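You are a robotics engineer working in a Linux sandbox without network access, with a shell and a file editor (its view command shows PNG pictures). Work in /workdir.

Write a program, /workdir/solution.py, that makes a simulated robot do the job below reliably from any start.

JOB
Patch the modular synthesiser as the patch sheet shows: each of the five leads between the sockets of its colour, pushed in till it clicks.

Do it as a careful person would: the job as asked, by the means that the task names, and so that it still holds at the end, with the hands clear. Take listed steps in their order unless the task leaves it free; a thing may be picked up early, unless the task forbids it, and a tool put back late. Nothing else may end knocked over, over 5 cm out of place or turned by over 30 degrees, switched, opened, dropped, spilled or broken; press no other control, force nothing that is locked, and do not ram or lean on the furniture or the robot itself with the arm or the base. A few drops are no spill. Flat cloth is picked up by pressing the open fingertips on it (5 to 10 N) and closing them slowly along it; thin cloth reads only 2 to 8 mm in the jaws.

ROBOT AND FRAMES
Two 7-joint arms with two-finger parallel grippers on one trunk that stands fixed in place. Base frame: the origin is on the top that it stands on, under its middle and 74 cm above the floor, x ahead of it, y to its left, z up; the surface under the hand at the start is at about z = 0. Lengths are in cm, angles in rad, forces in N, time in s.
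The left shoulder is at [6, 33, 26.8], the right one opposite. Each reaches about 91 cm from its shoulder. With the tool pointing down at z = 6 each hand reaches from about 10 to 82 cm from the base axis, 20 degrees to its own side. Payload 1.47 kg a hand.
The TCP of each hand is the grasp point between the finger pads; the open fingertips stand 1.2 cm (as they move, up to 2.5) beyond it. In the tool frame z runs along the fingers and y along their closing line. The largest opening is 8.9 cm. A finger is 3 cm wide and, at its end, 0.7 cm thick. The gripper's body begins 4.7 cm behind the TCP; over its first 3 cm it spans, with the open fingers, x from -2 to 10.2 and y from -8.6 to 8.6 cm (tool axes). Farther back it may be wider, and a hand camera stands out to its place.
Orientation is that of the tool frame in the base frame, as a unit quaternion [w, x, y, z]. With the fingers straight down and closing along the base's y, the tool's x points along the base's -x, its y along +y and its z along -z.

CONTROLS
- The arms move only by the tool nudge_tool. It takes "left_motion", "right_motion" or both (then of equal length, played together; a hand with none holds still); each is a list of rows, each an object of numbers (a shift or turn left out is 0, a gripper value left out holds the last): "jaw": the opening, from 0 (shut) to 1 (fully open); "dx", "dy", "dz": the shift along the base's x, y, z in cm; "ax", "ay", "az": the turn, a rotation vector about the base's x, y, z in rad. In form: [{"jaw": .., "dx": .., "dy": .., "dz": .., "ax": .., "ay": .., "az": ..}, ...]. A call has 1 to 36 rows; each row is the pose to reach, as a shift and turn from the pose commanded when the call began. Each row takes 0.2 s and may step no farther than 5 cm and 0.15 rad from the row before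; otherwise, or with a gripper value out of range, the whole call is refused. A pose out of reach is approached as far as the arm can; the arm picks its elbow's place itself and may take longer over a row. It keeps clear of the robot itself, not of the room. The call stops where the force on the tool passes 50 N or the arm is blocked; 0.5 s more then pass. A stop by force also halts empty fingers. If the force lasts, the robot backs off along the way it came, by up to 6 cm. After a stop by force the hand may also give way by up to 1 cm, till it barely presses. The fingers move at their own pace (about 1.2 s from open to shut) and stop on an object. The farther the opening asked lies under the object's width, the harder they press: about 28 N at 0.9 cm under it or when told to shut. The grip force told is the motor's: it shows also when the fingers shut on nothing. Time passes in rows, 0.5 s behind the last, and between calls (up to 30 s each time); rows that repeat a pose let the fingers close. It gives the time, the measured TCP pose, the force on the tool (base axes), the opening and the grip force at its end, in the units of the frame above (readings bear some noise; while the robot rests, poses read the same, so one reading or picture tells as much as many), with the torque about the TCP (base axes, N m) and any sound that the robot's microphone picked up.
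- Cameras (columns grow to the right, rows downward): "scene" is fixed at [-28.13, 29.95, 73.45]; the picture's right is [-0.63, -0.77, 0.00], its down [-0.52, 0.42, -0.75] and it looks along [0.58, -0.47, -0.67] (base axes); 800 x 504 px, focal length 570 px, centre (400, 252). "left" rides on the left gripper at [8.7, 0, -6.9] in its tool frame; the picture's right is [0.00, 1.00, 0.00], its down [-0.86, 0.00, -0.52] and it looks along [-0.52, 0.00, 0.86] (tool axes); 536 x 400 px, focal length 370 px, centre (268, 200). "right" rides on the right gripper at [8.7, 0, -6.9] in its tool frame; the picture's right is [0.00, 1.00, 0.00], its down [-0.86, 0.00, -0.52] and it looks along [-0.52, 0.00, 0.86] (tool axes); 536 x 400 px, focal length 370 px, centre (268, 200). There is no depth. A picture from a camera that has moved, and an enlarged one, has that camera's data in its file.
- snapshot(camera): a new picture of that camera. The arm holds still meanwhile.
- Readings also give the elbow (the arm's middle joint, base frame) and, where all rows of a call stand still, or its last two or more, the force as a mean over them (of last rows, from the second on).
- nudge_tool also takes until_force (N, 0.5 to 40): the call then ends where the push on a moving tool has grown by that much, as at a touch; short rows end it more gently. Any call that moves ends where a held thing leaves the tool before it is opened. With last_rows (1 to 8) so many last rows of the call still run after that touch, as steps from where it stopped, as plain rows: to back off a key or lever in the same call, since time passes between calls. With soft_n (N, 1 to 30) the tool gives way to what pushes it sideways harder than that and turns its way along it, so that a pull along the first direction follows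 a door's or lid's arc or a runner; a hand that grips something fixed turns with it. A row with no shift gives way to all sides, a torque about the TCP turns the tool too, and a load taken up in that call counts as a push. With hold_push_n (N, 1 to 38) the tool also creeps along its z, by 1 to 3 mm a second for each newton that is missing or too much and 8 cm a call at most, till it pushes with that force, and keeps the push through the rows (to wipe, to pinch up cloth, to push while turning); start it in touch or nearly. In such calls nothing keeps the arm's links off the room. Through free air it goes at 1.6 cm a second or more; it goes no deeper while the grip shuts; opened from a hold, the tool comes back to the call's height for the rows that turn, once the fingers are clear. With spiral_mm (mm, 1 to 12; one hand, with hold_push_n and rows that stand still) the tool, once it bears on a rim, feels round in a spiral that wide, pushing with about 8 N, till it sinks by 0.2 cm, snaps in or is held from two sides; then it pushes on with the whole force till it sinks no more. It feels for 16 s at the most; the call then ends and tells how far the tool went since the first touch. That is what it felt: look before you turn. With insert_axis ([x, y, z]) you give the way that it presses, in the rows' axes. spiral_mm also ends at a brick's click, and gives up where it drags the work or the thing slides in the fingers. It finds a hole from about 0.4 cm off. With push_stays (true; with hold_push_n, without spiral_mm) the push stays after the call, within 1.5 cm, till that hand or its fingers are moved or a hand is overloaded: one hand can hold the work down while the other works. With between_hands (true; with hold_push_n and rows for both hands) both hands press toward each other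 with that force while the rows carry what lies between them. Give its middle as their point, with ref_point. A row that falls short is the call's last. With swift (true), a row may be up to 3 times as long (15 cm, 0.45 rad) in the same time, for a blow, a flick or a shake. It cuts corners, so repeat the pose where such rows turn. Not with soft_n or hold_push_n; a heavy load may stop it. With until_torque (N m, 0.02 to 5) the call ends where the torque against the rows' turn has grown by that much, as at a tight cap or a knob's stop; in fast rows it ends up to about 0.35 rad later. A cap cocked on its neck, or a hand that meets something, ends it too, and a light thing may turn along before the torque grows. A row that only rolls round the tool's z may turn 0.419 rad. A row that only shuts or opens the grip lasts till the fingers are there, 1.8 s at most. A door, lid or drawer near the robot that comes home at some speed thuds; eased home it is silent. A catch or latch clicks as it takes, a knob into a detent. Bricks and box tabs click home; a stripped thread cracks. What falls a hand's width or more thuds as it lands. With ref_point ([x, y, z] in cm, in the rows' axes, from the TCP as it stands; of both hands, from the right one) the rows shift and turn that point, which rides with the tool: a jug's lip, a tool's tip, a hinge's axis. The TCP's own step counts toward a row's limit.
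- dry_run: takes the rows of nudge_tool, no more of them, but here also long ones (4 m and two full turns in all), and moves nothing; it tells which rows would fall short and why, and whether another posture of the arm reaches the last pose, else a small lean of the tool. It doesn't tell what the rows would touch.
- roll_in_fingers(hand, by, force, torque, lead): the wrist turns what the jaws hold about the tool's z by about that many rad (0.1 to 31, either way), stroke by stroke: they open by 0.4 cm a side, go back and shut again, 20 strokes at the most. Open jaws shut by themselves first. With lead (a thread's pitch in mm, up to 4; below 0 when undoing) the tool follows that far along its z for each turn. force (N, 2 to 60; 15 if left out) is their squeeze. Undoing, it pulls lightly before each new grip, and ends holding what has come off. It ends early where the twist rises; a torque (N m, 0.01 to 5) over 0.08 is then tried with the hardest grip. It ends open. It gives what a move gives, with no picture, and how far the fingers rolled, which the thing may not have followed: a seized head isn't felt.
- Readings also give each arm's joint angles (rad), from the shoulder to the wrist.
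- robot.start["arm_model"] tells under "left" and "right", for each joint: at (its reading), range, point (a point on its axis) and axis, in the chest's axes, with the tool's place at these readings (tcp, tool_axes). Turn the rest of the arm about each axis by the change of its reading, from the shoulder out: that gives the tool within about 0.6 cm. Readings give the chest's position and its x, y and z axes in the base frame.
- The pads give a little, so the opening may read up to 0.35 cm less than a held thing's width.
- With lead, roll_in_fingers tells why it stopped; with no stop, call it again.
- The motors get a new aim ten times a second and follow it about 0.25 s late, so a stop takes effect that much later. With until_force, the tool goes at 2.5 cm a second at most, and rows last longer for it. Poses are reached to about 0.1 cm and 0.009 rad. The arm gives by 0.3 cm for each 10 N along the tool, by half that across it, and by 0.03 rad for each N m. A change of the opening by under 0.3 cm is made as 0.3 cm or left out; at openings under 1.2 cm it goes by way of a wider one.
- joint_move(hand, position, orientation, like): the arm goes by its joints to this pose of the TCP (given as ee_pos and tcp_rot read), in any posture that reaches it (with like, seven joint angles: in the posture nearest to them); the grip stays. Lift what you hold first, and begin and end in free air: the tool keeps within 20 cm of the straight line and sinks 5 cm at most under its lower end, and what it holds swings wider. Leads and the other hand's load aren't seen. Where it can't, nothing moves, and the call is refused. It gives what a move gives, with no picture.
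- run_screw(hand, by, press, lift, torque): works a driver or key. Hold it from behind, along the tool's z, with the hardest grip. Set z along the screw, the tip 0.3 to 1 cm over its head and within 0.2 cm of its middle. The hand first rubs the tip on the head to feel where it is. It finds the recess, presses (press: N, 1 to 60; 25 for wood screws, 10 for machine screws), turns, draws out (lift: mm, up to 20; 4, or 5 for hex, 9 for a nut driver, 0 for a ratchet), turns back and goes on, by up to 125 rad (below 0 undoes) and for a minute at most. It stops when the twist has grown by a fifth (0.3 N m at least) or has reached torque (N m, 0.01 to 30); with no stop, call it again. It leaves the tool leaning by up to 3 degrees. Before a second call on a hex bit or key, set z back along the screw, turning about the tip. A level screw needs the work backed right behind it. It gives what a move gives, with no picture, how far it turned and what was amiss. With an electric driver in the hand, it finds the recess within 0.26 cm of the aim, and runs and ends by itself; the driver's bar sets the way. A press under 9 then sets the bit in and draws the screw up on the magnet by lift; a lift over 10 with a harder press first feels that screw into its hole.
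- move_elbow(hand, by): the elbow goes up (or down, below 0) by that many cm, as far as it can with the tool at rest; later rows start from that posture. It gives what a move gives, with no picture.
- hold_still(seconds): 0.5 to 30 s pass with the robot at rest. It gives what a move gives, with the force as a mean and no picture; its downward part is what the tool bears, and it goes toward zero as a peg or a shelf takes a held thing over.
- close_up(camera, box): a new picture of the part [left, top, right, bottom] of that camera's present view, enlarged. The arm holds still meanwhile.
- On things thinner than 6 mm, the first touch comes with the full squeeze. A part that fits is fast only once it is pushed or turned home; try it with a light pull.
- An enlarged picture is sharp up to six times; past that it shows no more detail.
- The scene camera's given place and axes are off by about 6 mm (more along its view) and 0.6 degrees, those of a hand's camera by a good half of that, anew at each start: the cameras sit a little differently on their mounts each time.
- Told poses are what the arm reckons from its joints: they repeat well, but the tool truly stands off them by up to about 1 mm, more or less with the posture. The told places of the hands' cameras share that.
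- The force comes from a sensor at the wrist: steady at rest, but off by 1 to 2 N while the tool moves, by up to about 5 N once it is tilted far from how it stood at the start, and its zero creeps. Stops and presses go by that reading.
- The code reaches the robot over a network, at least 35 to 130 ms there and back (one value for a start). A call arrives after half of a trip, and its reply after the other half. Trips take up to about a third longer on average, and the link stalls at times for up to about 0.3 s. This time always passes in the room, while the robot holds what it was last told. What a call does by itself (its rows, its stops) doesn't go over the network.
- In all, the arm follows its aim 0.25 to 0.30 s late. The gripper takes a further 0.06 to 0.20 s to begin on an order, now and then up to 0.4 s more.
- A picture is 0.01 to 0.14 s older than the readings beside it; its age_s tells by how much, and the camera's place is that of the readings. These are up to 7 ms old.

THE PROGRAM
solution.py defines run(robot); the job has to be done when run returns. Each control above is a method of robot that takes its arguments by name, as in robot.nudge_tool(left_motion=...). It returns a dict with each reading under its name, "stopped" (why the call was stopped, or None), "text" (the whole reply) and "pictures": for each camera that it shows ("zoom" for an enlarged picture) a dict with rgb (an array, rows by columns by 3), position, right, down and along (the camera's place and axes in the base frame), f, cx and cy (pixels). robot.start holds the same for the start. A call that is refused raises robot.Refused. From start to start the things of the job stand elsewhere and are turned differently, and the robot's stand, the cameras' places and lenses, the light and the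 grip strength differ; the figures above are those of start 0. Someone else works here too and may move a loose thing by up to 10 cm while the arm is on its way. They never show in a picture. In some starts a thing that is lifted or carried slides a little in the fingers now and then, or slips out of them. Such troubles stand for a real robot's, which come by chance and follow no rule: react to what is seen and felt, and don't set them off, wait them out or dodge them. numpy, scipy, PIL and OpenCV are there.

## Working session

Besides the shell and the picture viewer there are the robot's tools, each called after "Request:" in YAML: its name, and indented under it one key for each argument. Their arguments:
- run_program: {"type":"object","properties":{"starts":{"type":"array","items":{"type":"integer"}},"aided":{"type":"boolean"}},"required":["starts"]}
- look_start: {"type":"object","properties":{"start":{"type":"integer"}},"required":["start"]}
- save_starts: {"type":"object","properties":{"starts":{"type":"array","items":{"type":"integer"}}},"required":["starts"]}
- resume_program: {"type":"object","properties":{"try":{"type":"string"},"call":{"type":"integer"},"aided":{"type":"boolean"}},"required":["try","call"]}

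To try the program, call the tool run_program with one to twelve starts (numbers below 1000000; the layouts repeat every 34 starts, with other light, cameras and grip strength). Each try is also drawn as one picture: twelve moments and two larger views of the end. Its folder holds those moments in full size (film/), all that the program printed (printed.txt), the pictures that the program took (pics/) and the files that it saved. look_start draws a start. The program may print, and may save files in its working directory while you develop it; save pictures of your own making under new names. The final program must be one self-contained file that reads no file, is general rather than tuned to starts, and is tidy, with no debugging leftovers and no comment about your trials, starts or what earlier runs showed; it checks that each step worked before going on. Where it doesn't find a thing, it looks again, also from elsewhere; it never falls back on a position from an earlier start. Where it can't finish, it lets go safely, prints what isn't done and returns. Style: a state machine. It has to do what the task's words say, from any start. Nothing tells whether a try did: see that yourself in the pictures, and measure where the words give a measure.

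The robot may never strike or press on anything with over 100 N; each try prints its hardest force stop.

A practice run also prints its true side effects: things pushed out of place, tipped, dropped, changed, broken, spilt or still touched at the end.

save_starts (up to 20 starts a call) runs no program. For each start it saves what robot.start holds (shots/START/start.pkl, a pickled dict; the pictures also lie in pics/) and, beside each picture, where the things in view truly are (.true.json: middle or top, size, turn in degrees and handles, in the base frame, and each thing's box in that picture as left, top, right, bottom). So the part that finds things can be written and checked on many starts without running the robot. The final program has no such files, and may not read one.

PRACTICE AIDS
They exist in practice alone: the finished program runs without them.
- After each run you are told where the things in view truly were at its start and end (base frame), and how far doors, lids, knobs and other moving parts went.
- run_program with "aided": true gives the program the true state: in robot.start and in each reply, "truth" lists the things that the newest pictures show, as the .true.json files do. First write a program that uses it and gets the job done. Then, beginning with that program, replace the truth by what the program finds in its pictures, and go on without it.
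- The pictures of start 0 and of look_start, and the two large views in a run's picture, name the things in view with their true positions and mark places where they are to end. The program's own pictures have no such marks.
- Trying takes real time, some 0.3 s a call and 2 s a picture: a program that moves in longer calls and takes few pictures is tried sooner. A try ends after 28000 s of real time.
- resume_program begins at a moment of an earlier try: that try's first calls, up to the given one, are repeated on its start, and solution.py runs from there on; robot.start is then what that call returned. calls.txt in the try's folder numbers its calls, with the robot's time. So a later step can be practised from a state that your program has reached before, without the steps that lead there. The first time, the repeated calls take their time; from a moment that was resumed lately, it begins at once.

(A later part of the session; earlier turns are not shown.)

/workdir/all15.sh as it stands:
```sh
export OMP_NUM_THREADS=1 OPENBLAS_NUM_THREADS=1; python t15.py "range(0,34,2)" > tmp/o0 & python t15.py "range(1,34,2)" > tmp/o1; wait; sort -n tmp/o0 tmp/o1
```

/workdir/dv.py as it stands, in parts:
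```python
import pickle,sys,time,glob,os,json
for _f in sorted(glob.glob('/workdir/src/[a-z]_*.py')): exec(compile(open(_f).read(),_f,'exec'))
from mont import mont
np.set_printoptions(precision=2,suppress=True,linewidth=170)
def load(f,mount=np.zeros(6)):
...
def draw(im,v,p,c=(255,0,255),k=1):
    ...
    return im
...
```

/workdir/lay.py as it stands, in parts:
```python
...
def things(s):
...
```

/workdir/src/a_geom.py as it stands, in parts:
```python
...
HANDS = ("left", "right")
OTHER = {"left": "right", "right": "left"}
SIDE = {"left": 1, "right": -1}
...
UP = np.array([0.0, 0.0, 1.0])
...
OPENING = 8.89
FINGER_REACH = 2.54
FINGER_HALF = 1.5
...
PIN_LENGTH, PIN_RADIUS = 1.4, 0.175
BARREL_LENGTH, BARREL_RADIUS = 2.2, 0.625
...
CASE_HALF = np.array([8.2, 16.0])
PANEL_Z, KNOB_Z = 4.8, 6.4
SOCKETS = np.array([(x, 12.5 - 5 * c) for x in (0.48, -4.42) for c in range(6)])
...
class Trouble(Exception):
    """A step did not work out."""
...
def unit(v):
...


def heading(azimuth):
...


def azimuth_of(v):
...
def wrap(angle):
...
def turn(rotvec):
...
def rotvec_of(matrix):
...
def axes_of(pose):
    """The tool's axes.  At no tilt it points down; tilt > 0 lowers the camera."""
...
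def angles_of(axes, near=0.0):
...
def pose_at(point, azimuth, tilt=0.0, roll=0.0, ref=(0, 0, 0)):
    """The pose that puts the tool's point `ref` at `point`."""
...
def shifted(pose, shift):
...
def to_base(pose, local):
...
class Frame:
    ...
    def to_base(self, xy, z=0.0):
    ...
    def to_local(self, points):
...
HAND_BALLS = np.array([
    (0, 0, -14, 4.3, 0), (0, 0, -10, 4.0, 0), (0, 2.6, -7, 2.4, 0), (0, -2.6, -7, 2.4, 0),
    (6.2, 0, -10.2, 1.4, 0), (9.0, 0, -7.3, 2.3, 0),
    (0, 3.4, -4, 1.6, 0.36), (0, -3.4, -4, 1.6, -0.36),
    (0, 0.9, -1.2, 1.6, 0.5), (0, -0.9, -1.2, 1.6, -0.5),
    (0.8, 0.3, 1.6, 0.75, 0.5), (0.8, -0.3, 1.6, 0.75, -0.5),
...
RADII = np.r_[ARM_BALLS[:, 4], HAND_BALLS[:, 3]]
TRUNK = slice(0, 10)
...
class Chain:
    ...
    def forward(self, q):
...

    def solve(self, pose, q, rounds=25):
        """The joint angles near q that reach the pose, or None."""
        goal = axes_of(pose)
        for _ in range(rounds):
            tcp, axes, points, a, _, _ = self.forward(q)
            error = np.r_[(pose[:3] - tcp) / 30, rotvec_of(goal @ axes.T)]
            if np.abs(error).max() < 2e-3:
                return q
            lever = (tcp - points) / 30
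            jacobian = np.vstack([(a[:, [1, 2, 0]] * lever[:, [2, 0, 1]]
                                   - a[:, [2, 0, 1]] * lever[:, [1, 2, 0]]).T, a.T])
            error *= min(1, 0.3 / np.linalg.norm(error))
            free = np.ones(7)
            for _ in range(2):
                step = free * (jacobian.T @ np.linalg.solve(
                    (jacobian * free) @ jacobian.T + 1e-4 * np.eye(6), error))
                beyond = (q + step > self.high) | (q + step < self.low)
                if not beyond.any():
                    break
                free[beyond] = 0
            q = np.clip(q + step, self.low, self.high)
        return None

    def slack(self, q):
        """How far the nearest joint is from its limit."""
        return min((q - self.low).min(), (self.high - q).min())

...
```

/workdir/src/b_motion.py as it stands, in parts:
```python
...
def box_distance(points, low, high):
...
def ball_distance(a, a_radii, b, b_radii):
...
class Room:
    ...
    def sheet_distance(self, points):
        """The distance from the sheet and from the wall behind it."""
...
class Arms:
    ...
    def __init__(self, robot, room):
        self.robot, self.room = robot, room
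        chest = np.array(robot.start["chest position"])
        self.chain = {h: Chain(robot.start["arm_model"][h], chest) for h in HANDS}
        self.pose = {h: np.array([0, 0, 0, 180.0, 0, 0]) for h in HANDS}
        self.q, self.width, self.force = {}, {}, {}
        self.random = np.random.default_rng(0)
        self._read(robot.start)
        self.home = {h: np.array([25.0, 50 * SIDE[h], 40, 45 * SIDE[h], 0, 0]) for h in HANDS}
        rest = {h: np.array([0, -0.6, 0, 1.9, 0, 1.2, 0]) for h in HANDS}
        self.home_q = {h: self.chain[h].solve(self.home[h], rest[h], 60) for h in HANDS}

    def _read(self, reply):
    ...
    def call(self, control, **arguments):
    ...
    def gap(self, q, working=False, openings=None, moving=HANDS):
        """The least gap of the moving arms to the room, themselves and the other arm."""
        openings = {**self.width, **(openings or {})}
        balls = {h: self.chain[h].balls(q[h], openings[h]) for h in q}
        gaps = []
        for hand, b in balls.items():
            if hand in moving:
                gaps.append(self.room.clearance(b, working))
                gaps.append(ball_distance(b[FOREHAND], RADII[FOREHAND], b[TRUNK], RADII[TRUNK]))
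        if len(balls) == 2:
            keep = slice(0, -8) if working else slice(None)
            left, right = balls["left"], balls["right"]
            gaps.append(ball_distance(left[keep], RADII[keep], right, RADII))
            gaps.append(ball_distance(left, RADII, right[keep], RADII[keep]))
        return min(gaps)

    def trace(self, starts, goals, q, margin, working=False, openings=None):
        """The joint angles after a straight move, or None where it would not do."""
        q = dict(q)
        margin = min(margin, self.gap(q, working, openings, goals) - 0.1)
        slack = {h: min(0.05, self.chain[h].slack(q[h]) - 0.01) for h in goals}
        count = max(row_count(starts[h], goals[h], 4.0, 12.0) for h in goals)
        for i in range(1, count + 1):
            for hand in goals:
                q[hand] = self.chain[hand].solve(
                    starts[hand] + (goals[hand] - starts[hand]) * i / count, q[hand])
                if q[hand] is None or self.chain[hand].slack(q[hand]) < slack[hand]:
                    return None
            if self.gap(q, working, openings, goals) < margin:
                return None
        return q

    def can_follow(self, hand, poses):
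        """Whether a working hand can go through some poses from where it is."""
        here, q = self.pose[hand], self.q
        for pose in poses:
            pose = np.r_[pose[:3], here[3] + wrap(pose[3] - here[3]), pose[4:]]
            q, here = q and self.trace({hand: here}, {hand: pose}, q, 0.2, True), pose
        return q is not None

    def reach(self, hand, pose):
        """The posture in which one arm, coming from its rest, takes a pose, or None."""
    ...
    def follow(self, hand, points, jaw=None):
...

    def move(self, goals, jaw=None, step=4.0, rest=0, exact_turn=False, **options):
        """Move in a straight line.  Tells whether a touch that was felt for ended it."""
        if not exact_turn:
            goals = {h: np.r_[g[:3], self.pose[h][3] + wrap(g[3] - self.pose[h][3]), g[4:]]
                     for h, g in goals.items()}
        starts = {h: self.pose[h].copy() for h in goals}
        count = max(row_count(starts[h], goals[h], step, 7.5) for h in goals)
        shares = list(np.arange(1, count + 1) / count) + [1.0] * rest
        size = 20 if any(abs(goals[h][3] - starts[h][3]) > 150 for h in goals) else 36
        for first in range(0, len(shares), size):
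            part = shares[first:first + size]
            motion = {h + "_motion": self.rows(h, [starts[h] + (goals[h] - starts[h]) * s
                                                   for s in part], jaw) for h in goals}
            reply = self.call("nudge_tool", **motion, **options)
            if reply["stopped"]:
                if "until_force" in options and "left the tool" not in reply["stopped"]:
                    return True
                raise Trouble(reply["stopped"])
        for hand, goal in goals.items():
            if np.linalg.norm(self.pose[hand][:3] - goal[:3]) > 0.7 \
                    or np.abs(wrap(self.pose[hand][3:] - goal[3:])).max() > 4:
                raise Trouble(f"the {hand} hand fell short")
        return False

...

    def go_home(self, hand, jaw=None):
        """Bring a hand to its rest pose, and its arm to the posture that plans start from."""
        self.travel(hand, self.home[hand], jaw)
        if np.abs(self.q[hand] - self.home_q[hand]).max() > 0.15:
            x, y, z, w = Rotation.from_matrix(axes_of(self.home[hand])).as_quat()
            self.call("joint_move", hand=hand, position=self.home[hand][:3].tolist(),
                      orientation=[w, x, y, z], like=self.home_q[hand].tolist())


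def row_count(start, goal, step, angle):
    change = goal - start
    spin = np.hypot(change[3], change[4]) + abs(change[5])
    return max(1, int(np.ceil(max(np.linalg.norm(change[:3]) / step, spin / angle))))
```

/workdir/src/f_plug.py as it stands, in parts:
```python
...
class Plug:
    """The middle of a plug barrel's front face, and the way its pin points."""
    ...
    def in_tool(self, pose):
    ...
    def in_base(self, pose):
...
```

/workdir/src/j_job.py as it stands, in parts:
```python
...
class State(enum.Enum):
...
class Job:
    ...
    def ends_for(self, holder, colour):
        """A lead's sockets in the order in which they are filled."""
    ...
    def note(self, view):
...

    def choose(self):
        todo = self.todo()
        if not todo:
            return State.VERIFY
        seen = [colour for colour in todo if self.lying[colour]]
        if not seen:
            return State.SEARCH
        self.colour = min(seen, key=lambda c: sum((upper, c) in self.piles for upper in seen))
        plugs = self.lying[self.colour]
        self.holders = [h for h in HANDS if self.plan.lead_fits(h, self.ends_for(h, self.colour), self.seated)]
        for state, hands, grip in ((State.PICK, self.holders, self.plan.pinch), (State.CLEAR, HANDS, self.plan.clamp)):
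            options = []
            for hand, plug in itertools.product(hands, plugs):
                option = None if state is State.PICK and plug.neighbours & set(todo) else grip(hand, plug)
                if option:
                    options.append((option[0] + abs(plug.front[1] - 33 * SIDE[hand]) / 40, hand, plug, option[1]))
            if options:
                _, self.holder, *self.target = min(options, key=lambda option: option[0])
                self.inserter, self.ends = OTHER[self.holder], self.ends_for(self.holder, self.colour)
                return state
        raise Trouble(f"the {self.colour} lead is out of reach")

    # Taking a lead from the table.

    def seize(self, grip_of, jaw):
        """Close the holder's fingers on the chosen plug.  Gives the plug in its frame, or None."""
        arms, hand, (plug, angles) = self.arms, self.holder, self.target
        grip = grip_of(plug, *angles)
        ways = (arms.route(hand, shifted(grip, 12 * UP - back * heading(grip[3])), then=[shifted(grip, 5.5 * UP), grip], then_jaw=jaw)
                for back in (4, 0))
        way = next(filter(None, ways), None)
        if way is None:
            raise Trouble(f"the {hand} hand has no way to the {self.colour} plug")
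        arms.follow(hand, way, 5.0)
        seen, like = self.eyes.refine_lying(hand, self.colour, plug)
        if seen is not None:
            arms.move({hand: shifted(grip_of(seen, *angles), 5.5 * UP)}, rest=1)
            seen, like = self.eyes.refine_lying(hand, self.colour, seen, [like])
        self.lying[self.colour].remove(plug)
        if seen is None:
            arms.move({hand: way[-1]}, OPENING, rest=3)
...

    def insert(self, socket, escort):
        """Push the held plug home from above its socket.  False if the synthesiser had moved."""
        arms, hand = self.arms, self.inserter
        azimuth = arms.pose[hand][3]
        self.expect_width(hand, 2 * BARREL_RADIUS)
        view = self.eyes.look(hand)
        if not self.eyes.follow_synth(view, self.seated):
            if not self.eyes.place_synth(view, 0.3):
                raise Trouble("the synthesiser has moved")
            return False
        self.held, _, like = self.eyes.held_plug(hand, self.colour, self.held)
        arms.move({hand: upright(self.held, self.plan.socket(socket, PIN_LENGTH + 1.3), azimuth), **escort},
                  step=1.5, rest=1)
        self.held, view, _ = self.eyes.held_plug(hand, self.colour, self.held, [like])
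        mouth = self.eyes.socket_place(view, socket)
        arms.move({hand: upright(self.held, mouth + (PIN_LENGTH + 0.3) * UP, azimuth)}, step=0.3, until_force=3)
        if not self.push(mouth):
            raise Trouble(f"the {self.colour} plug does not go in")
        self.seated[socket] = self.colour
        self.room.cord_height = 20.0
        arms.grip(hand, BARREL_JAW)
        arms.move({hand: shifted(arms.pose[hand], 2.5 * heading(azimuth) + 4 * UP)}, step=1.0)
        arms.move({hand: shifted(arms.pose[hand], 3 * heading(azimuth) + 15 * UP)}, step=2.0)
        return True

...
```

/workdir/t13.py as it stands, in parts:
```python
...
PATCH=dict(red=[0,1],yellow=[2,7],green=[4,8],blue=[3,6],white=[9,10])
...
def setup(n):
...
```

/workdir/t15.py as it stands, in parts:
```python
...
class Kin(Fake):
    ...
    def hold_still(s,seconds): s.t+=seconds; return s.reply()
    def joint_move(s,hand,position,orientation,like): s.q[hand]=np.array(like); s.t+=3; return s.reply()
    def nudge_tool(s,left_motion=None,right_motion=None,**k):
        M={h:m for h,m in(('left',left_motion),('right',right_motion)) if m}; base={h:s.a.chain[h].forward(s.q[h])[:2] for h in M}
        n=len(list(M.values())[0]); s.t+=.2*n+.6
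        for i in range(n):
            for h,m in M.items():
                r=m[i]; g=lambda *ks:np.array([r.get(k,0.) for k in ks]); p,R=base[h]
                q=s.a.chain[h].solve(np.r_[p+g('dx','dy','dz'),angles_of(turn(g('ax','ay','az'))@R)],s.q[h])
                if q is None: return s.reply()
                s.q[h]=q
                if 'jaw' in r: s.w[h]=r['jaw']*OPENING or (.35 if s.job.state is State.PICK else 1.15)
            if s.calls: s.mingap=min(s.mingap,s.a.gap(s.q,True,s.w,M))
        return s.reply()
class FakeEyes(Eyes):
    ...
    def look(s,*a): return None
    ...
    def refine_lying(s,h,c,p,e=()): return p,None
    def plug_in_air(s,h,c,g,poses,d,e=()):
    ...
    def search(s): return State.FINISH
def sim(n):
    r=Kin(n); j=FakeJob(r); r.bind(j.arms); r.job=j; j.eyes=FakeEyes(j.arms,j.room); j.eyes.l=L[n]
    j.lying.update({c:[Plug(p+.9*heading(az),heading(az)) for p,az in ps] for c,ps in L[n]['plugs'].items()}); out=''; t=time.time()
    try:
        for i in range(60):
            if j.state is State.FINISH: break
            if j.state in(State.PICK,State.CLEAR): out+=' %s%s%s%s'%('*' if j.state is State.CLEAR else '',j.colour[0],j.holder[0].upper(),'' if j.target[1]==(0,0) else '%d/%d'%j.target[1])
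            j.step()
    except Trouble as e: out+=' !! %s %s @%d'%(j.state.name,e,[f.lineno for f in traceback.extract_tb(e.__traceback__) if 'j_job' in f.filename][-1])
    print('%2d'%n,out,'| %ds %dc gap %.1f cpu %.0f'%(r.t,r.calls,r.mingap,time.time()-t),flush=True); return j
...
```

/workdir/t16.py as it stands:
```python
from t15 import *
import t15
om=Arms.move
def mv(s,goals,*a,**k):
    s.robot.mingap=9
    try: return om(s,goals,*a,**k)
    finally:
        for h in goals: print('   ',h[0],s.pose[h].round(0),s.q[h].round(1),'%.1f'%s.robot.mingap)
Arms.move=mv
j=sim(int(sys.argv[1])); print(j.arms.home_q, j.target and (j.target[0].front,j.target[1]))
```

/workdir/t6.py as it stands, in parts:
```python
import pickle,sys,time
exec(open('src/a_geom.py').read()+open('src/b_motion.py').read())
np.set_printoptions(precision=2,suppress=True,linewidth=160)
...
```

```bash
cd /workdir && python - <<'EOF'
s=open('src/a_geom.py').read()
a=s.index('    def solve(self'); b=s.index('    def slack(self')
s=s[:a]+'''    def solve(self, pose, q, free=np.ones(7), rounds=25):
        """The joint angles near q that reach the pose, or None.  Limits are not heeded."""
        goal = axes_of(pose)
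        for _ in range(rounds):
            tcp, axes, points, a, _, _ = self.forward(q)
            error = np.r_[(pose[:3] - tcp) / 30, rotvec_of(goal @ axes.T)]
            if np.abs(error).max() < 2e-3:
                return q
            lever = (tcp - points) / 30
            jacobian = free * np.vstack([(a[:, [1, 2, 0]] * lever[:, [2, 0, 1]]
                                          - a[:, [2, 0, 1]] * lever[:, [1, 2, 0]]).T, a.T])
            step = jacobian.T @ np.linalg.solve(jacobian @ jacobian.T + 1e-4 * np.eye(6), error)
            q = q + step * min(1, 0.5 / np.abs(step).max())
        return None

    def posture(self, pose, swivel):
        """The posture for a pose with the elbow up and the third joint at `swivel`, or None."""
        wrist = to_base(pose, (0, 0, -22)) - self.shoulder
        stretch = np.clip(np.linalg.norm(wrist) / 66, 0.15, 0.95)
        bend = np.pi - 2 * np.arcsin(stretch)
        lean = np.arctan2(np.hypot(*wrist[:2]), wrist[2]) - bend / 2
        outward = np.arctan2(wrist[1], wrist[0]) * self.joint_axes[0, 2]
        q = np.array([outward - swivel, lean, swivel, bend, 0, np.pi - lean - bend, 0])
        _, axes, _, joint_axes, _, _ = self.forward(q)
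        along, x, goal = joint_axes[6], axes[:, 0], axes_of(pose)[:, 0]
        q[6] = np.arctan2(np.cross(x, goal) @ along, x @ goal)
        q = self.solve(pose, q, np.arange(7) != 2)
        if q is None:
            return None
        q[::2] = (q[::2] + np.pi) % (2 * np.pi) - np.pi
        return q if self.slack(q) > 0.1 else None

'''+s[b:]
open('src/a_geom.py','w').write(s)

s=open('src/b_motion.py').read()
s=s.replace('''        self.home = {h: np.array([25.0, 50 * SIDE[h], 40, 45 * SIDE[h], 0, 0]) for h in HANDS}
        rest = {h: np.array([0, -0.6, 0, 1.9, 0, 1.2, 0]) for h in HANDS}
        self.home_q = {h: self.chain[h].solve(self.home[h], rest[h], 60) for h in HANDS}
''','''        self.home = {h: self.chain[h].posture(np.array([25, 50 * SIDE[h], 40, 45 * SIDE[h], 0, 0]), 0)
                     for h in HANDS}
''')
s=s.replace("b[TRUNK], RADII[TRUNK]))","b[TRUNK], RADII[TRUNK]) - 1.2)")
a=s.index('    def trace(self'); b=s.index('    def move(self')
s=s[:a]+'''    def trace(self, steps, q, openings=None, margin=0.1):
        """The joint angles after straight moves near the work, or None where they would not do."""
        q = dict(q)
        for goals in steps:
            starts = {h: self.pose_of(h, q[h], goals[h][3]) for h in goals}
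            least = min(margin, self.gap(q, True, openings, goals) - 0.1)
            slack = {h: min(0.03, self.chain[h].slack(q[h]) - 0.01) for h in goals}
            count = max(row_count(starts[h], goals[h], 4.0, 10.0) for h in goals)
            for i in range(1, count + 1):
                for hand in goals:
                    before = q[hand]
                    q[hand] = self.chain[hand].solve(starts[hand] + (goals[hand] - starts[hand]) * i / count, before)
                    if q[hand] is None or self.chain[hand].slack(q[hand]) < slack[hand] \\
                            or np.abs(q[hand] - before).max() > 0.7:
                        return None
                if self.gap(q, True, openings, goals) < least:
                    return None
        return q

    def pose_of(self, hand, q, near):
        tcp, axes = self.chain[hand].forward(q)[:2]
        return np.r_[tcp, angles_of(axes, near)]

    def can_follow(self, hand, poses):
        """Whether a hand can go straight through some poses from where it is."""
        return self.trace([{hand: pose} for pose in poses], self.q) is not None

    def stances(self, hand, pose, others, then=(), jaw=None):
        """Postures for a pose from which the moves `then` are possible too, with those they end in."""
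        openings = {hand: jaw or self.width[hand]}
        for swivel in (0, 0.7, -0.7):
            q = {**others, hand: self.chain[hand].posture(pose, swivel)}
            if q[hand] is not None and self.gap(q, True, openings, [hand]) > 1.0:
                last = self.trace([{hand: p} for p in then], q, openings, 0.25)
                if last:
                    yield q[hand], last[hand]

    def swings(self, hand, start, goal, margin, floor):
        """Whether one arm can go from one posture straight to another through free air."""
        count = int(np.ceil((np.abs(goal - start) * (16, 16, 12, 12, 7, 7, 3)).max())) + 1
        shares = np.arange(1, count + 1) / count
        for share in np.r_[shares[2::3], shares[::3], shares[1::3]]:
            q = start + (goal - start) * share
            if self.chain[hand].forward(q)[0][2] < floor or self.gap({**self.q, hand: q}, moving=[hand]) < margin:
                return False
        return True

    def route(self, hand, goal, floor=0.0):
        """Postures that lead an arm to a posture with its tool above `floor`, or None."""
        start = self.q[hand]
        margin = min([1.5] + [self.gap({**self.q, hand: q}, moving=[hand]) - 0.4 for q in (start, goal)])
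        if self.swings(hand, start, goal, margin, floor):
            return [goal]
        trees = [[start]], [[goal]]
        for attempt in range(90):
            share = self.random.uniform(-0.1, 1.1, 7) if attempt > 1 else np.full(7, attempt)
            via = start + (goal - start) * share
            via[1:6] = (-0.8, 0, 2.0, 0, 1.85) + self.random.normal(0, min(0.3, 0.03 * attempt), 5)
            if attempt % 3 == 2:
                via[0] += self.random.normal(0, 0.6)
            if self.chain[hand].slack(via) < 0.1 or self.gap({**self.q, hand: via}, moving=[hand]) < 1.5:
                continue
            ways = []
            for tree in trees:
                near = sorted(tree, key=lambda way: np.abs(way[-1] - via)[:6].sum() + len(way))[:3]
                ways.append(next((w + [via] for w in near if self.swings(hand, w[-1], via, margin, floor)), None))
                if ways[-1]:
                    tree.append(ways[-1])
            if all(ways):
                return ways[0][1:] + ways[1][-2::-1]
        return None

    # Moving.

    def travel(self, hand, goal, then=(), jaw=None, floor=0.0):
        """Bring a hand through free air to a pose from which the moves `then` are possible.

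        Tells whether there was a way.
        """
        return any(self.swing(hand, q, floor) for q, _ in self.stances(hand, goal, self.q, then, jaw))

    def swing(self, hand, goal, floor=0.0):
        """Bring an arm through free air to a posture.  Tells whether there was a way."""
        for via in self.route(hand, goal, floor) or ():
            start = self.q[hand]
            count = int(np.ceil(np.abs(via - start)[:6].max() / 1.0))
            for i in range(1, count + 1):
                q = start + (via - start) * i / count
                tcp, axes = self.chain[hand].forward(q)[:2]
                x, y, z, w = Rotation.from_matrix(axes).as_quat()
                reply = self.call("joint_move", hand=hand, position=tcp.tolist(),
                                  orientation=[w, x, y, z], like=q.tolist())
                if reply["stopped"]:
                    raise Trouble(reply["stopped"])
            if via is goal:
                return True
        return False

'''+s[b:]
s=s.replace('''rest=0, exact_turn=False, **options):''','''rest=0, **options):''')
s=s.replace('''        if not exact_turn:
            goals = {h: np.r_[g[:3], self.pose[h][3] + wrap(g[3] - self.pose[h][3]), g[4:]]
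                     for h, g in goals.items()}
''','''        goals = {h: np.r_[g[:3], self.pose[h][3] + wrap(g[3] - self.pose[h][3]), g[4:]]
                 for h, g in goals.items()}
''')
s=s.replace('''        size = 20 if any(abs(goals[h][3] - starts[h][3]) > 150 for h in goals) else 36
        for first in range(0, len(shares), size):
            part = shares[first:first + size]
''','''        for first in range(0, len(shares), 36):
            part = shares[first:first + 36]
''')
a=s.index('    def go_home(self'); b=s.index('def row_count')
s=s[:a]+'''    def go_home(self, hand):
        if np.abs(self.q[hand] - self.home[hand]).max() > 0.12 and not self.swing(hand, self.home[hand]):
            raise Trouble(f"the {hand} hand has no way back")


'''+s[b:]
open('src/b_motion.py','w').write(s)

s=open('src/g_eyes.py').read()
s=s.replace('''        for pose in poses:
            points = self.arms.route(hand, pose)
            if points is not None:
                self.arms.follow(hand, points, OPENING)
                yield self.look(hand)
''','''        if self.arms.width[hand] < OPENING - 0.5:
            self.arms.grip(hand, OPENING)
        for pose in poses:
            if self.arms.travel(hand, pose):
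                yield self.look(hand)
''')
open('src/g_eyes.py','w').write(s)
EOF
cat > src/h_plan.py <<'EOF'


# ----------------------------------------------------------------- planning

PIN_JAW, BARREL_JAW, CATCH_JAW, LOOK_JAW = 2.0, 2.6, 3.4, 5.0
LIFT_Z, HANG_Z = 42.0, 52.0
# Where the free plug hangs: this far behind the holder's TCP and this far below it.
HANG_BACK, HANG_DOWN = 11.4, 30.3
CATCH_SLANT, TAKE_SLANT = 22.0, 15.0


def pin_grip(plug, skew, tilt):
    """The pose that pinches a lying plug's pin, with the camera beyond its tip."""
    level = heading(azimuth_of(plug.axis))
    room = 0.14 + BARREL_RADIUS * (np.sin(np.radians(abs(skew))) + np.tan(np.radians(-tilt)))
    point = plug.front + room * level
    height = max(0.5, plug.along(PIN_LENGTH / 2)[2])
    return pose_at(np.r_[point[:2], height], azimuth_of(level) + skew, tilt,
                   ref=(-FINGER_HALF, 0, FINGER_REACH - min(0.48, height - 0.14)))


def side_grip(plug, skew, tilt):
    """The pose that takes a lying plug across its barrel."""
    middle = plug.along(-BARREL_LENGTH / 2)
    corner = np.r_[middle[:2], max(0.15, middle[2] - 0.48)]
    return pose_at(corner, azimuth_of(plug.axis) + skew, tilt, ref=(FINGER_HALF * np.sign(tilt), 0, FINGER_REACH))


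def barrel_grip(plug, azimuth, slant, twist=0.0):
    """The pose that takes a plug from behind, slanted so that its cord passes the hand."""
    closing = heading(azimuth - 90)
    closing = turn(np.radians(twist) * plug.axis) @ unit(closing - (closing @ plug.axis) * plug.axis)
    outward = np.cross(closing, plug.axis)
    sin, cos = np.sin(np.radians(slant)), np.cos(np.radians(slant))
    axes = np.c_[sin * plug.axis + cos * outward, closing, cos * plug.axis - sin * outward]
    ends = plug.along(-FINGER_HALF * sin - 0.25)
    return np.r_[ends - FINGER_REACH * axes[:, 2], angles_of(axes, azimuth)]


def between_pads(plug):
    """A plug in the tool's frame, once the fingers have centred it."""
    return Plug(plug.front * [1, 0, 1], plug.axis * [1, 0, 1])


def held_at(slant):
    plug = Plug(np.zeros(3), -UP)
    return plug.in_tool(barrel_grip(plug, 0, slant))


def upright(held, front, azimuth):
    """The pose that holds a plug upright with its barrel's front at a point."""
    return pose_at(front, azimuth, np.degrees(np.arctan2(held.axis[0], held.axis[2])), ref=held.front)


def backed(pose, x=0.0, y=0.0, z=0.0):
    """A pose shifted along the tool's own axes."""
    return np.r_[to_base(pose, (x, y, z)), pose[3:]]


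def hanging_from(pose):
    return Plug(pose[:3] - HANG_BACK * heading(pose[3]) - HANG_DOWN * UP, -UP)


def table_approach(grip, back):
    """The poses from which a lying plug is looked at, and the grip itself."""
    return [shifted(grip, 12 * UP - back * heading(grip[3])), shifted(grip, 5.5 * UP), grip]


def catch_approach(grip):
    """The poses from which a hanging plug is looked at, and the grip itself."""
    ahead = heading(grip[3])
    return [shifted(backed(grip, y=y), 3 * ahead + 8 * UP) for y in (-4.5, 4.5)] \
        + [shifted(grip, 3.5 * ahead + 1.5 * UP), grip]


def take_approach(grip):
    """The way to a plug in the other hand: two of its poses are for looking."""
    return [backed(grip, y=y, z=z) for y, z in ((-3, -9), (-3, -4.5), (3, -4.5), (0, -3.5), (0, 0))]


def first(options):
    return next(iter(options), None)


class Planner:
    """Chooses poses that the arms reach and that keep clear of things."""

    def __init__(self, arms, room):
        self.arms, self.room = arms, room

    def socket(self, index, height=0.0):
        return self.room.synth.to_base(SOCKETS[index], PANEL_Z + height)

    # Plugs on the table.

    def seizing(self, hand, grip, jaw):
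        """The posture in which a hand begins its way to a grip on the table, or None."""
        for back in (4, 0):
            above, *down = table_approach(grip, back)
            for start, _ in self.arms.stances(hand, above, self.arms.home, down, jaw):
                return start
        return None

    def pinch(self, holder, plug):
        """The cost of the best pinch of a lying plug's pin, its angles and its posture, or None."""
        for cost, angles in sorted((abs(skew) / 10 - tilt / 6, (skew, tilt))
                                   for skew in (0, 9, -9, 16, -16) for tilt in (0, -8)):
            start = self.seizing(holder, pin_grip(plug, *angles), PIN_JAW)
            if start is not None:
                return cost, angles, start
        return None

    def clamp(self, hand, plug):
        """The same for a grip on its barrel."""
        for cost, angles in sorted((abs(wrap(2 * skew)) / 25 + abs(tilt) / 30 + (skew > 90) / 2, (skew, tilt))
                                   for skew in (0, 12, -12, 180, 192, 168) for tilt in (0, -25, -38, -52, 25)):
            start = self.seizing(hand, side_grip(plug, *angles), BARREL_JAW)
            if start is not None:
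                return cost, angles, start
        return None

    def clearing(self, hand, held, holders, others):
        """Steps that lay a held plug down where one of the holders can pinch its pin."""
        here = self.arms.pose[hand]
        plug = held.in_base(here)
        others = np.array([p.along(-d) for p in others for d in range(-1, 15, 2)] + [(0, 0, 99)])
        options = []
        for x, aside, spin in itertools.product(range(16, 32, 3), range(-27, 28, 3), (0, 25, -25, 50, -50)):
            laid = Plug((x, plug.front[1] + aside, BARREL_RADIUS + 0.1), heading(azimuth_of(plug.axis) + spin))
            line = laid.along(np.array([[3], [0], [-3], [-6], [-9]]))
            case = box_distance(self.room.synth.to_local(line), np.r_[-CASE_HALF, -9], np.r_[CASE_HALF, 9])
            if case.min() > 3.5 and self.room.sheet_distance(line).min() > 2 and abs(laid.front[1]) < 53:
                crowding = max(0, 4.5 - ball_distance(line[:3], np.zeros(3), others, 0))
                options.append((np.linalg.norm(laid.front - plug.front) / 8 + abs(spin) / 40 + crowding, spin, laid))
        for _, spin, laid in sorted(options, key=lambda option: option[0])[:200]:
            if not any(all(self.seizing(h, shifted(pin_grip(laid, skew, 0), (-1, aside, 0)), PIN_JAW) is not None
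                           for skew, aside in ((8, 1), (-8, -1))) for h in holders):
                continue
            down = pose_at(laid.front, here[3] + spin, *here[4:], ref=held.front)
            for height in (3.0, 8.0):
                steps = [shifted(here, height * UP), shifted(down, height * UP), down]
                if self.arms.can_follow(hand, steps + [shifted(down, 12 * UP)]):
                    return steps
        raise Trouble("there is no place to lay the plug down")

    def lift(self, holder):
        """The pose to which the holder draws a lead up from the table."""
        here, shoulder = self.arms.pose[holder], self.arms.chain[holder].shoulder
        places = sorted(itertools.product((22, 18, 26, 30), here[1] + np.arange(-36, 37, 6)),
                        key=lambda p: abs(p[0] - 22) + abs(p[1] - here[1]))
        for place, share in itertools.product(places, (0, 1)):
            swing = wrap(azimuth_of(place - shoulder[:2]) - azimuth_of(here[:3] - shoulder))
            goal = np.r_[place, LIFT_Z, here[3] + share * swing, 0, 0]
            if self.arms.can_follow(holder, [goal]):
                return goal
        raise Trouble("there is no way to lift the lead")

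    # Plugs in the hands.

    def azimuths(self, socket, held, mate, taken):
        """Azimuths for pushing a plug home, best first, with its cord leading toward `mate`."""
        ideal = azimuth_of(self.socket(socket) - mate)
        cords = np.array([self.socket(i, h) for i in taken for h in (1, 3, 5, 7, 9)]).reshape(-1, 3)
        options = []
        for off in (0, 20, -20, 40, -40, 55, -55, 70, -70):
            pose = upright(held, self.socket(socket), ideal + off)
            balls = to_base(pose, HAND_BALLS[:, :3] + np.outer(HAND_BALLS[:, 4], [0, BARREL_JAW, 0]))
            gaps = np.linalg.norm(balls[:, None] - cords, axis=-1) - HAND_BALLS[:, 3:4] - 0.6
            crowding = np.maximum(0, 1.5 - gaps.min(0)).reshape(-1, 5).max(1).sum()
            options.append((abs(off) / 60 + crowding, ideal + off))
        return [azimuth for _, azimuth in sorted(options)]

    def descent(self, socket, held, azimuth, heights):
        """The poses down to a socket, and those that leave it again."""
        poses = [upright(held, self.socket(socket, height), azimuth) for height in heights]
        return poses + retreat(poses[-1])

    def carries(self, holder, socket, held, taken, q, margin=0.1):
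        """Steps of both hands to the first socket, and the postures after them."""
        inserter, side = OTHER[holder], SIDE[holder]
        jaws = {holder: 0.4, inserter: BARREL_JAW}
        for azimuth in self.azimuths(socket, held, self.socket(socket) + (0, side, 0), taken):
            poses = self.descent(socket, held, azimuth, (18, 8, 0))
            if not self.arms.trace([{inserter: pose} for pose in poses], {inserter: q[inserter]}, jaws, margin):
                continue
            for toward in 90 * side + np.array([0, 20, -20, 40, -40]):
                escort = np.r_[self.socket(socket, 28.5) + 11.5 * heading(toward), toward, 0, 0]
                steps = [{inserter: pose, holder: shifted(escort, lift * UP)}
                         for pose, lift in zip(poses, (16, 5, 0, 0, 0))]
                last = abs(wrap(toward - azimuth - 180)) <= 72 and self.arms.trace(steps, q, jaws, margin)
                if last:
                    yield steps, last
                    break

    def catches(self, holder, ends, taken, pinched):
        """The holder's pose and both postures for catching the free plug, with all that follows in reach."""
        arms, inserter, side = self.arms, OTHER[holder], SIDE[holder]
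        best = np.clip(self.room.synth.origin[1] + 12 * side, -14, 22)
        for aside, (azimuth, toward) in itertools.product(
                (0, -6, 6, -12, 12, -20, 20), ((-90, 90), (-65, 90), (-90, 65), (-65, 65))):
            hang = np.r_[(22, best + side * aside, HANG_Z) + HANG_BACK * heading(side * toward), side * toward, 0, 0]
            look, *then = catch_approach(barrel_grip(hanging_from(hang), side * azimuth, CATCH_SLANT))
            holding = first(arms.stances(holder, hang, arms.home))
            catching = holding and first(arms.stances(inserter, look, {holder: holding[0]}, then, CATCH_JAW))
            if catching:
                q = {holder: holding[0], inserter: catching[1]}
                carry = first(self.carries(holder, ends[0], held_at(CATCH_SLANT), taken, q, 0.25))
                if carry and first(self.takes(holder, ends, taken, pinched, carry[1])):
                    yield hang, side * azimuth, {holder: holding[0], inserter: catching[0]}

    def takes(self, holder, ends, taken, pinched, q):
        """Ways to hand the second plug over: the holder's pose, the grip's angles, the inserter's posture."""
        arms, inserter, side = self.arms, OTHER[holder], SIDE[holder]
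        for twist, off, away in itertools.product((0, 35, -35), (0, 20, -20, 40, -40), (10, 5)):
            azimuth = 90 * side + off
            offer = pose_at(self.socket(ends[0], 19) + away * heading(azimuth), azimuth, 30, ref=pinched.front)
            offering = arms.trace([{holder: offer}], q, {holder: 0.4}, 0.25)
            if not offering or not arms.trace([{holder: backed(offer, x=3, z=-3)}], offering):
                continue
            start, *then = take_approach(barrel_grip(pinched.in_base(offer), azimuth, TAKE_SLANT, twist))
            for begin, end in arms.stances(inserter, start, offering, then, CATCH_JAW):
                if self.second(inserter, ends, held_at(TAKE_SLANT), taken, {**arms.home, inserter: end}, 0.25):
                    yield offer, (azimuth, TAKE_SLANT, twist), begin

    def second(self, inserter, ends, held, taken, q, margin=0.1):
        """The poses on the way to the second socket, or None."""
        for azimuth in self.azimuths(ends[1], held, self.socket(ends[0]), {*taken, ends[0]}):
            poses = self.descent(ends[1], held, azimuth, (13, 7, 0))
            if self.arms.trace([{inserter: pose} for pose in poses], q, {inserter: BARREL_JAW}, margin):
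                return poses
        return None


def retreat(pose):
    """The poses by which open fingers leave a plug that stands upright."""
    ahead = heading(pose[3])
    return [shifted(pose, 2.5 * ahead + 4 * UP), shifted(pose, 5 * ahead + 19 * UP)]
EOF
python - <<'EOF'
s=open('/workdir/src/j_job.py').read()
a=s.index('    def choose(self')
s=s[:a]+'''    def choose(self):
        todo = self.todo()
        if not todo:
            return State.VERIFY
        seen = [colour for colour in todo if self.lying[colour]]
        if not seen:
            return State.SEARCH
        self.colour = min(seen, key=lambda c: sum((upper, c) in self.piles for upper in seen))
        plugs = self.lying[self.colour]
        pinched = Plug((-FINGER_HALF - 0.15, 0, FINGER_REACH - 0.5), (1, 0, 0))
        self.holders = [h for h in HANDS
                        if first(self.plan.catches(h, self.ends_for(h, self.colour), self.seated, pinched))]
        for state, hands, grip in ((State.PICK, self.holders, self.plan.pinch), (State.CLEAR, HANDS, self.plan.clamp)):
            options = []
            for hand, plug in itertools.product(hands, plugs):
                option = None if state is State.PICK and plug.neighbours & set(todo) else grip(hand, plug)
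                if option:
                    options.append((option[0] + abs(plug.front[1] - 33 * SIDE[hand]) / 40, hand, plug, *option[1:]))
            if options:
                _, self.holder, *self.target = min(options, key=lambda option: option[0])
                self.inserter, self.ends = OTHER[self.holder], self.ends_for(self.holder, self.colour)
                return state
        raise Trouble(f"the {self.colour} lead is out of reach")

    # Taking a lead from the table.

    def seize(self, grip_of, jaw):
        """Close the holder's fingers on the chosen plug.  Gives the plug in its frame, or None."""
        arms, hand, (plug, angles, posture) = self.arms, self.holder, self.target
        arms.go_home(self.inserter)
        arms.grip(hand, LOOK_JAW)
        self.swing(hand, posture)
        above = arms.pose[hand]
        seen, like = self.eyes.refine_lying(hand, self.colour, plug)
        if seen is not None:
            arms.move({hand: table_approach(grip_of(seen, *angles), 0)[1]}, rest=1)
            seen, like = self.eyes.refine_lying(hand, self.colour, seen, [like])
        self.lying[self.colour].remove(plug)
        if seen is None:
            arms.move({hand: above}, OPENING, rest=3)
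            self.note(self.eyes.look(hand))
            return None
        grip = grip_of(seen, *angles)
        arms.grip(hand, jaw)
        arms.move({hand: shifted(grip, 1.2 * UP)}, step=1.0, until_force=4)
        if arms.move({hand: grip}, step=0.15, until_force=3):
            arms.move({hand: shifted(arms.pose[hand], 0.1 * UP)})
        arms.grip(hand, 0)
        return between_pads(seen.in_tool(arms.pose[hand]))

    def swing(self, hand, posture, floor=0.0):
        if not self.arms.swing(hand, posture, floor):
            raise Trouble(f"the {hand} hand has no clear way")

    def clear(self):
        """Move a plug to where its pin can be pinched."""
        arms, hand = self.arms, self.holder
        held = self.seize(side_grip, BARREL_JAW)
        if held is not None:
            self.expect_width(hand, 2 * BARREL_RADIUS)
            others = [p for colour in self.todo() for p in self.lying[colour]]
            *steps, down = self.plan.clearing(hand, held, self.holders, others)
            for step in steps:
                if arms.move({hand: step}, step=1.5, until_force=4):
                    raise Trouble("the lead is caught")
            arms.move({hand: down}, step=0.3, until_force=3)
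            self.lying[self.colour] = [held.in_base(arms.pose[hand])]
            arms.grip(hand, BARREL_JAW)
            arms.move({hand: shifted(arms.pose[hand], 12 * UP)})
        return State.CHOOSE

    def pick(self):
        arms, hand = self.arms, self.holder
        self.pinched = self.seize(pin_grip, PIN_JAW)
        if self.pinched is None:
            return State.CHOOSE
        self.expect_width(hand, 2 * PIN_RADIUS)
        self.lying[self.colour] = []
        if arms.move({hand: shifted(arms.pose[hand], 5.5 * UP)}, step=1.5, until_force=4.5) \\
                or arms.move({hand: self.plan.lift(hand)}, step=1.5, until_force=4.5):
            raise Trouble("the lead is caught")
        return State.CATCH

    def expect_width(self, hand, width):
        if not -0.2 < self.arms.width[hand] - width < 0.15:
            raise Trouble(f"the {hand} hand does not hold the {self.colour} plug")

    # Plugging a lead in.

    def catch(self):
        """The inserter takes the plug that hangs free."""
        arms, hand = self.arms, self.inserter
        plan = first(self.plan.catches(self.holder, self.ends, self.seated, self.pinched))
        if plan is None:
            raise Trouble("there is no place to catch the plug")
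        hang, azimuth, postures = plan
        self.swing(self.holder, postures[self.holder], LIFT_Z - 3)
        arms.grip(hand, LOOK_JAW)
        self.swing(hand, postures[hand])
        arms.call("hold_still", seconds=1)
        self.expect_width(self.holder, 2 * PIN_RADIUS)
        plug = hanging_from(hang)
        for looks, doubt in ((slice(0, 2), (2.2, 2.2, 0.8)), (slice(2, 3), (0.2, 0.2, 0.2))):
            poses = catch_approach(barrel_grip(plug, azimuth, CATCH_SLANT))[looks]
            plug, seen = self.eyes.plug_in_air(hand, self.colour, plug, poses, doubt, seen if looks.start else ())
        self.grasp(plug, barrel_grip(plug, azimuth, CATCH_SLANT))
        return State.INSERT_FIRST

    def grasp(self, plug, grip):
        arms, hand = self.arms, self.inserter
        arms.grip(hand, CATCH_JAW)
        if arms.move({hand: grip}, step=1.0, until_force=4):
            raise Trouble("something is in the way of the plug")
        self.held = between_pads(plug.in_tool(arms.pose[hand]))
        arms.grip(hand, 0)
        self.expect_width(hand, 2 * BARREL_RADIUS)

    def insert_first(self):
        arms, socket = self.arms, self.ends[0]
        for steps, postures in self.plan.carries(self.holder, socket, self.held, self.seated, arms.q):
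            if first(self.plan.takes(self.holder, self.ends, self.seated, self.pinched, postures)):
                break
        else:
            raise Trouble("there is no way to the socket")
        for step in steps[:2]:
            arms.move(step, step=2.5)
        if not self.insert(socket, {self.holder: steps[2][self.holder]}):
            return State.INSERT_FIRST
        return State.TAKE

    def take(self):
        """The inserter takes the second plug over from the holder."""
        arms, holder, hand = self.arms, self.holder, self.inserter
        plan = first(self.plan.takes(holder, self.ends, self.seated, self.pinched, arms.q))
        if plan is None:
            raise Trouble("there is no place to hand the plug over")
        offer, angles, posture = plan
        arms.move({holder: offer}, step=2.5)
        plug = self.pinched.in_base(arms.pose[holder])
        self.room.cord = np.array([self.plan.socket(self.ends[0], z) for z in range(4, 20, 2)]
                                  + [plug.along(-d) for d in (0, 2, 4)])
        self.swing(hand, posture)
        self.room.cord = np.zeros((0, 3))
        arms.grip(hand, LOOK_JAW)
        self.expect_width(holder, 2 * PIN_RADIUS)
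        plug, _ = self.eyes.plug_in_air(hand, self.colour, plug, take_approach(barrel_grip(plug, *angles))[1:3],
                                        (0.35, 0.35, 0.35))
        *_, near, grip = take_approach(barrel_grip(plug, *angles))
        arms.move({hand: near})
        self.grasp(plug, grip)
        arms.grip(holder, PIN_JAW)
        arms.move({holder: backed(arms.pose[holder], x=3, z=-3)}, step=1.5)
        arms.go_home(holder)
        return State.INSERT_SECOND

    def insert_second(self):
        arms, hand = self.arms, self.inserter
        poses = self.plan.second(hand, self.ends, self.held, self.seated, arms.q)
        if poses is None:
            raise Trouble("there is no way to the socket")
        for pose in poses[:2]:
            arms.move({hand: pose}, step=2.0)
        return State.CHOOSE if self.insert(self.ends[1], {}) else State.INSERT_SECOND

'''+s[s.index('    def insert(self, socket'):]
s=s.replace('''        arms.move({hand: shifted(arms.pose[hand], 2.5 * heading(azimuth) + 4 * UP)}, step=1.0)
        arms.move({hand: shifted(arms.pose[hand], 3 * heading(azimuth) + 15 * UP)}, step=2.0)
''','''        for pose in retreat(arms.pose[hand]):
            arms.move({hand: pose}, step=1.5)
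''')
open('/workdir/src/j_job.py','w').write(s)
s=open('/workdir/t15.py').read()
s=s.replace("def joint_move(s,hand,position,orientation,like): s.q[hand]=np.array(like); s.t+=3; return s.reply()","""def joint_move(s,hand,position,orientation,like):
        s.t+=.9+1.12*np.abs(s.q[hand]-like).max(); q=np.array(like); p,R=s.a.chain[hand].forward(q)[:2]
        s.q[hand]=s.a.chain[hand].solve(np.r_[p,angles_of(R)],q+np.random.normal(0,.02,7)*[1,0,1,0,1,0,1]); return s.reply()""")
s=s.replace("if q is None: return s.reply()","if q is None or s.a.chain[h].slack(q)<0: return s.reply()")
s=s.replace("def sim(n):\n","def sim(n):\n    np.random.seed(n)\n")
open('/workdir/t15.py','w').write(s)
EOF
time bash all15.sh | cut -c1-170
```

```text
 0  rR *wL !! CLEAR there is no place to lay the plug down @146 | 139s 77c gap 1.3 cpu 88
 1  *rR0/-25 rR0/-8 wL yL gR bR | 504s 290c gap 0.3 cpu 4
 2  rR *wL0/-25 wL yR9/-8 gR0/-8 bR9/0 | 521s 299c gap 0.3 cpu 5
 3  *rR0/-25 rL yR *gR0/-25 gL bL0/-8 | 466s 266c gap 0.3 cpu 5
 4  rR *wL0/-25 wL *yL0/-38 yR *gR0/-25 gR0/-8 bR | 565s 325c gap 0.3 cpu 6
 5  *rR0/-25 rR0/-8 wR yL *gR0/-38 gR bL | 527s 303c gap 0.8 cpu 4
 6  rR wL yL *gR0/-25 gR !! INSERT_SECOND the left hand fell short @271 | 406s 236c gap 0.3 cpu 4
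 7  rR *wL0/-25 !! CLEAR there is no place to lay the plug down @146 | 136s 76c gap 0.3 cpu 72
 8  *rR180/25 rR wL yL *gR0/-25 gR bL0/-8 | 526s 307c gap 0.6 cpu 5
 9  rR wL yL bR9/-8 | 389s 221c gap 0.3 cpu 2
10  *rR180/25 rR wL yR *gR0/-25 gR bR | 532s 311c gap 1.3 cpu 6
11  rR wL yL *gR0/-38 gR !! INSERT_SECOND the left hand fell short @271 | 408s 235c gap 0.7 cpu 4
12  rR wL yL *gR0/-38 gL bR0/-8 | 519s 300c gap 0.2 cpu 158
13  rL9/-8 *wL0/-25 wL0/-8 yR *gR0/-25 gR bR | 537s 313c gap 0.4 cpu 6
14  *rR rR wR gR !! INSERT_SECOND the left hand fell short @271 | 337s 194c gap 0.3 cpu 3
15  *rR0/-25 rL *wL0/-25 wL yL *gR0/-25 gR bR9/-8 | 560s 325c gap 0.7 cpu 7
16  rL *wL0/-25 wL yR gR bR-9/0 | 515s 299c gap -0.0 cpu 5
17  rR wR yL *gR0/-25 gR bR9/-8 | 519s 297c gap 0.3 cpu 7
18  rR0/-8 wL yL gR0/-8 *bL180/25 bR | 499s 290c gap 0.3 cpu 4
19  rR wL *yL0/-25 yL *gR0/-38 gL bL !! INSERT_SECOND the right hand fell short @271 | 531s 307c gap 0.2 cpu 6
20  wL yL gR *bL bL | 420s 239c gap 0.2 cpu 86
21  rR wL yL gR *bL0/-38 bR | 510s 295c gap 0.9 cpu 4
22  rR *wL180/25 wR yL *gR0/-25 gR0/-8 !! INSERT_SECOND the left hand fell short @271 | 438s 252c gap 0.4 cpu 4
23  *rR0/-38 rL wL yL *gR0/-38 gR0/-8 *bL0/-25 bR | 563s 323c gap 0.3 cpu 6
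24  rR *wR !! CLEAR there is no place to lay the plug down @146 | 147s 84c gap 1.3 cpu 70
25  *rR0/-25 rR0/-8 wL yL *gR0/-38 gR0/-8 bR | 532s 301c gap 0.5 cpu 6
26  rR *wL0/-38 wL yL *gR0/-25 gR !! INSERT_SECOND the left hand fell short @271 | 429s 250c gap 0.3 cpu 7
27  rR wL yL *gR0/-38 gL bR0/-8 | 517s 296c gap 0.3 cpu 5
28  rR wR yL *gR0/-25 gR !! INSERT_SECOND the left hand fell short @271 | 419s 240c gap 0.7 cpu 4
29  *rR0/-25 rR0/-8 *wL0/-38 wL yR gR0/-8 bL0/-8 | 510s 298c gap 0.2 cpu 5
30  rL0/-8 wL yL gR *bL168/25 bL0/-8 | 509s 297c gap 0.2 cpu 4
31  *rR0/-25 rR wL0/-8 yL gR *bL0/-38 bR | 523s 304c gap 1.1 cpu 5
32  *rR0/-38 rR wL0/-8 yL gR bR | 505s 291c gap 0.3 cpu 4
33  rR *wL !! CLEAR there is no place to lay the plug down @146 | 136s 76c gap 0.9 cpu 98
real	7m44.798s
user	11m48.720s
sys	0m0.203s
```

```bash
cd /workdir && export OMP_NUM_THREADS=1 && (python t16.py 14 | tail -7 | cut -c1-150; sed -n 271p src/j_job.py) & cd /workdir; cat > t14.py <<'EOF'
from t13 import *
for n in (0,7,24,33):
    a,room,P,plugs=setup(n); taken=[0,1]
    for h in HANDS:
        o=OTHER[h]; ends=sorted(PATCH['white'],key=lambda i:SIDE[h]*SOCKETS[i][1]); s=SIDE[h]
        pinched = Plug((-FINGER_HALF - 0.15, 0, FINGER_REACH - 0.5), (1, 0, 0))
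        f=lambda k,g,m:[int(az) for az in P.azimuths(ends[k],held_at(g),m,taken) if first(a.stances(o,upright(held_at(g),P.socket(ends[k],8),az),a.home,P.descent(ends[k],held_at(g),az,(0,)),2.6))]
        esc=[t for t in 90*s+np.array([0,20,-20,40,-40]) if first(a.stances(h,np.r_[P.socket(ends[0],28.5)+11.5*heading(t),t,0,0],{}))]
        tk=[]
        for off,dx in itertools.product((0,20,-20,40,-40),(0,6)):
            az=90*s+off; offer=pose_at(P.socket(ends[0],19)+10*heading(az)+(dx,0,0),az,30,ref=pinched.front)
            A=first(a.stances(h,offer,{},(),.4))
            if not A: continue
            st,*th=take_approach(barrel_grip(pinched.in_base(offer),az,15))
            B=first(a.stances(o,st,{h:A[0]},th,3.4))
            if B: tk.append((az,dx,bool(P.second(o,ends,held_at(15),taken,{**a.home,o:B[1]}))))
        print(n,h,f(0,22,P.socket(ends[0])+(0,s,0)),f(1,15,P.socket(ends[0])),[int(e) for e in esc],tk)
EOF
OMP_NUM_THREADS=1 python t14.py; wait
```

```text
    l [  27.  -19.   21. 1024.   15.   -0.] [ 1.   0.5  0.2  1.3 -0.1  1.5  0.2] 6.7
    l [  27.  -19.   15. 1024.   15.    0.] [ 1.   0.6  0.2  1.4 -0.1  1.4  0.2] 6.3
    l [  27.  -19.   11. 1024.   15.    0.] [ 1.   0.6  0.2  1.5 -0.1  1.3  0.2] 2.3
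    l [  27.  -19.   10. 1024.   15.    0.] [ 1.   0.6  0.2  1.5 -0.1  1.3  0.2] 1.6
    l [  28.  -21.   14. 1024.   15.    0.] [ 1.   0.7  0.2  1.3 -0.1  1.4  0.2] 1.9
    l [  30.  -22.   27. 1024.   15.   -0.] [ 1.1  0.9  0.2  0.5 -0.1  2.   0.2] 6.1
14  *rR rR wR gR !! INSERT_SECOND the left hand fell short @271 | 337s 194c gap 6.1 cpu 3
            arms.move({hand: pose}, step=1.5)
0 left [-70, -50, -35, -20] [98, 118, 43, 28, 58, 78] [90, 110, 70, 130, 50] [(90, 6, False), (110, 0, True), (70, 6, False), (130, 6, True)]
0 right [50, 90, 35, 20, 70] [] [-90, -70, -110, -50] [(-90, 6, False), (-70, 6, False), (-110, 6, False), (-50, 0, False), (-50, 6, False)]
7 left [-50, -35, -20] [90, 110, 35, 20, 50, 70] [90, 110, 70, 130, 50] [(90, 6, False), (110, 0, True), (110, 6, False), (70, 6, False), (130, 6, True)]
7 right [90, 110, 35, 20, 50, 70] [] [-90, -70, -110, -50] [(-90, 6, False), (-70, 6, False), (-110, 6, False), (-50, 0, False), (-50, 6, False)]
24 left [-70, -50, -35, -20] [93, 38, 23, 53, 73] [90, 110, 70, 130, 50] [(90, 0, True), (90, 6, False), (70, 6, False), (130, 6, True)]
24 right [90, 35, 20, 50, 70] [] [-90, -70, -110, -50] [(-90, 6, False), (-70, 6, False), (-110, 6, False), (-50, 0, False), (-50, 6, False)]
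33 left [-70, -50, -35, -20] [97, 117, 42, 27, 57, 77] [90, 110, 70, 130, 50] [(90, 0, True), (90, 6, False), (110, 0, True), (70, 6, False), (130, 6, True)]
33 right [110, 90, 50, 35, 20, 70] [] [-90, -70, -110, -50] [(-90, 6, False), (-70, 0, False), (-70, 6, False), (-110, 6, False), (-50, 0, False)]Traceback (most recent call last):
  File "/workdir/t16.py", line 10, in <module>
    j=sim(int(sys.argv[1])); print(j.arms.home_q, j.target and (j.target[0].front,j.target[1]))
                                   ^^^^^^^^^^^^^
AttributeError: 'Arms' object has no attribute 'home_q'. Did you mean: 'home'?
```

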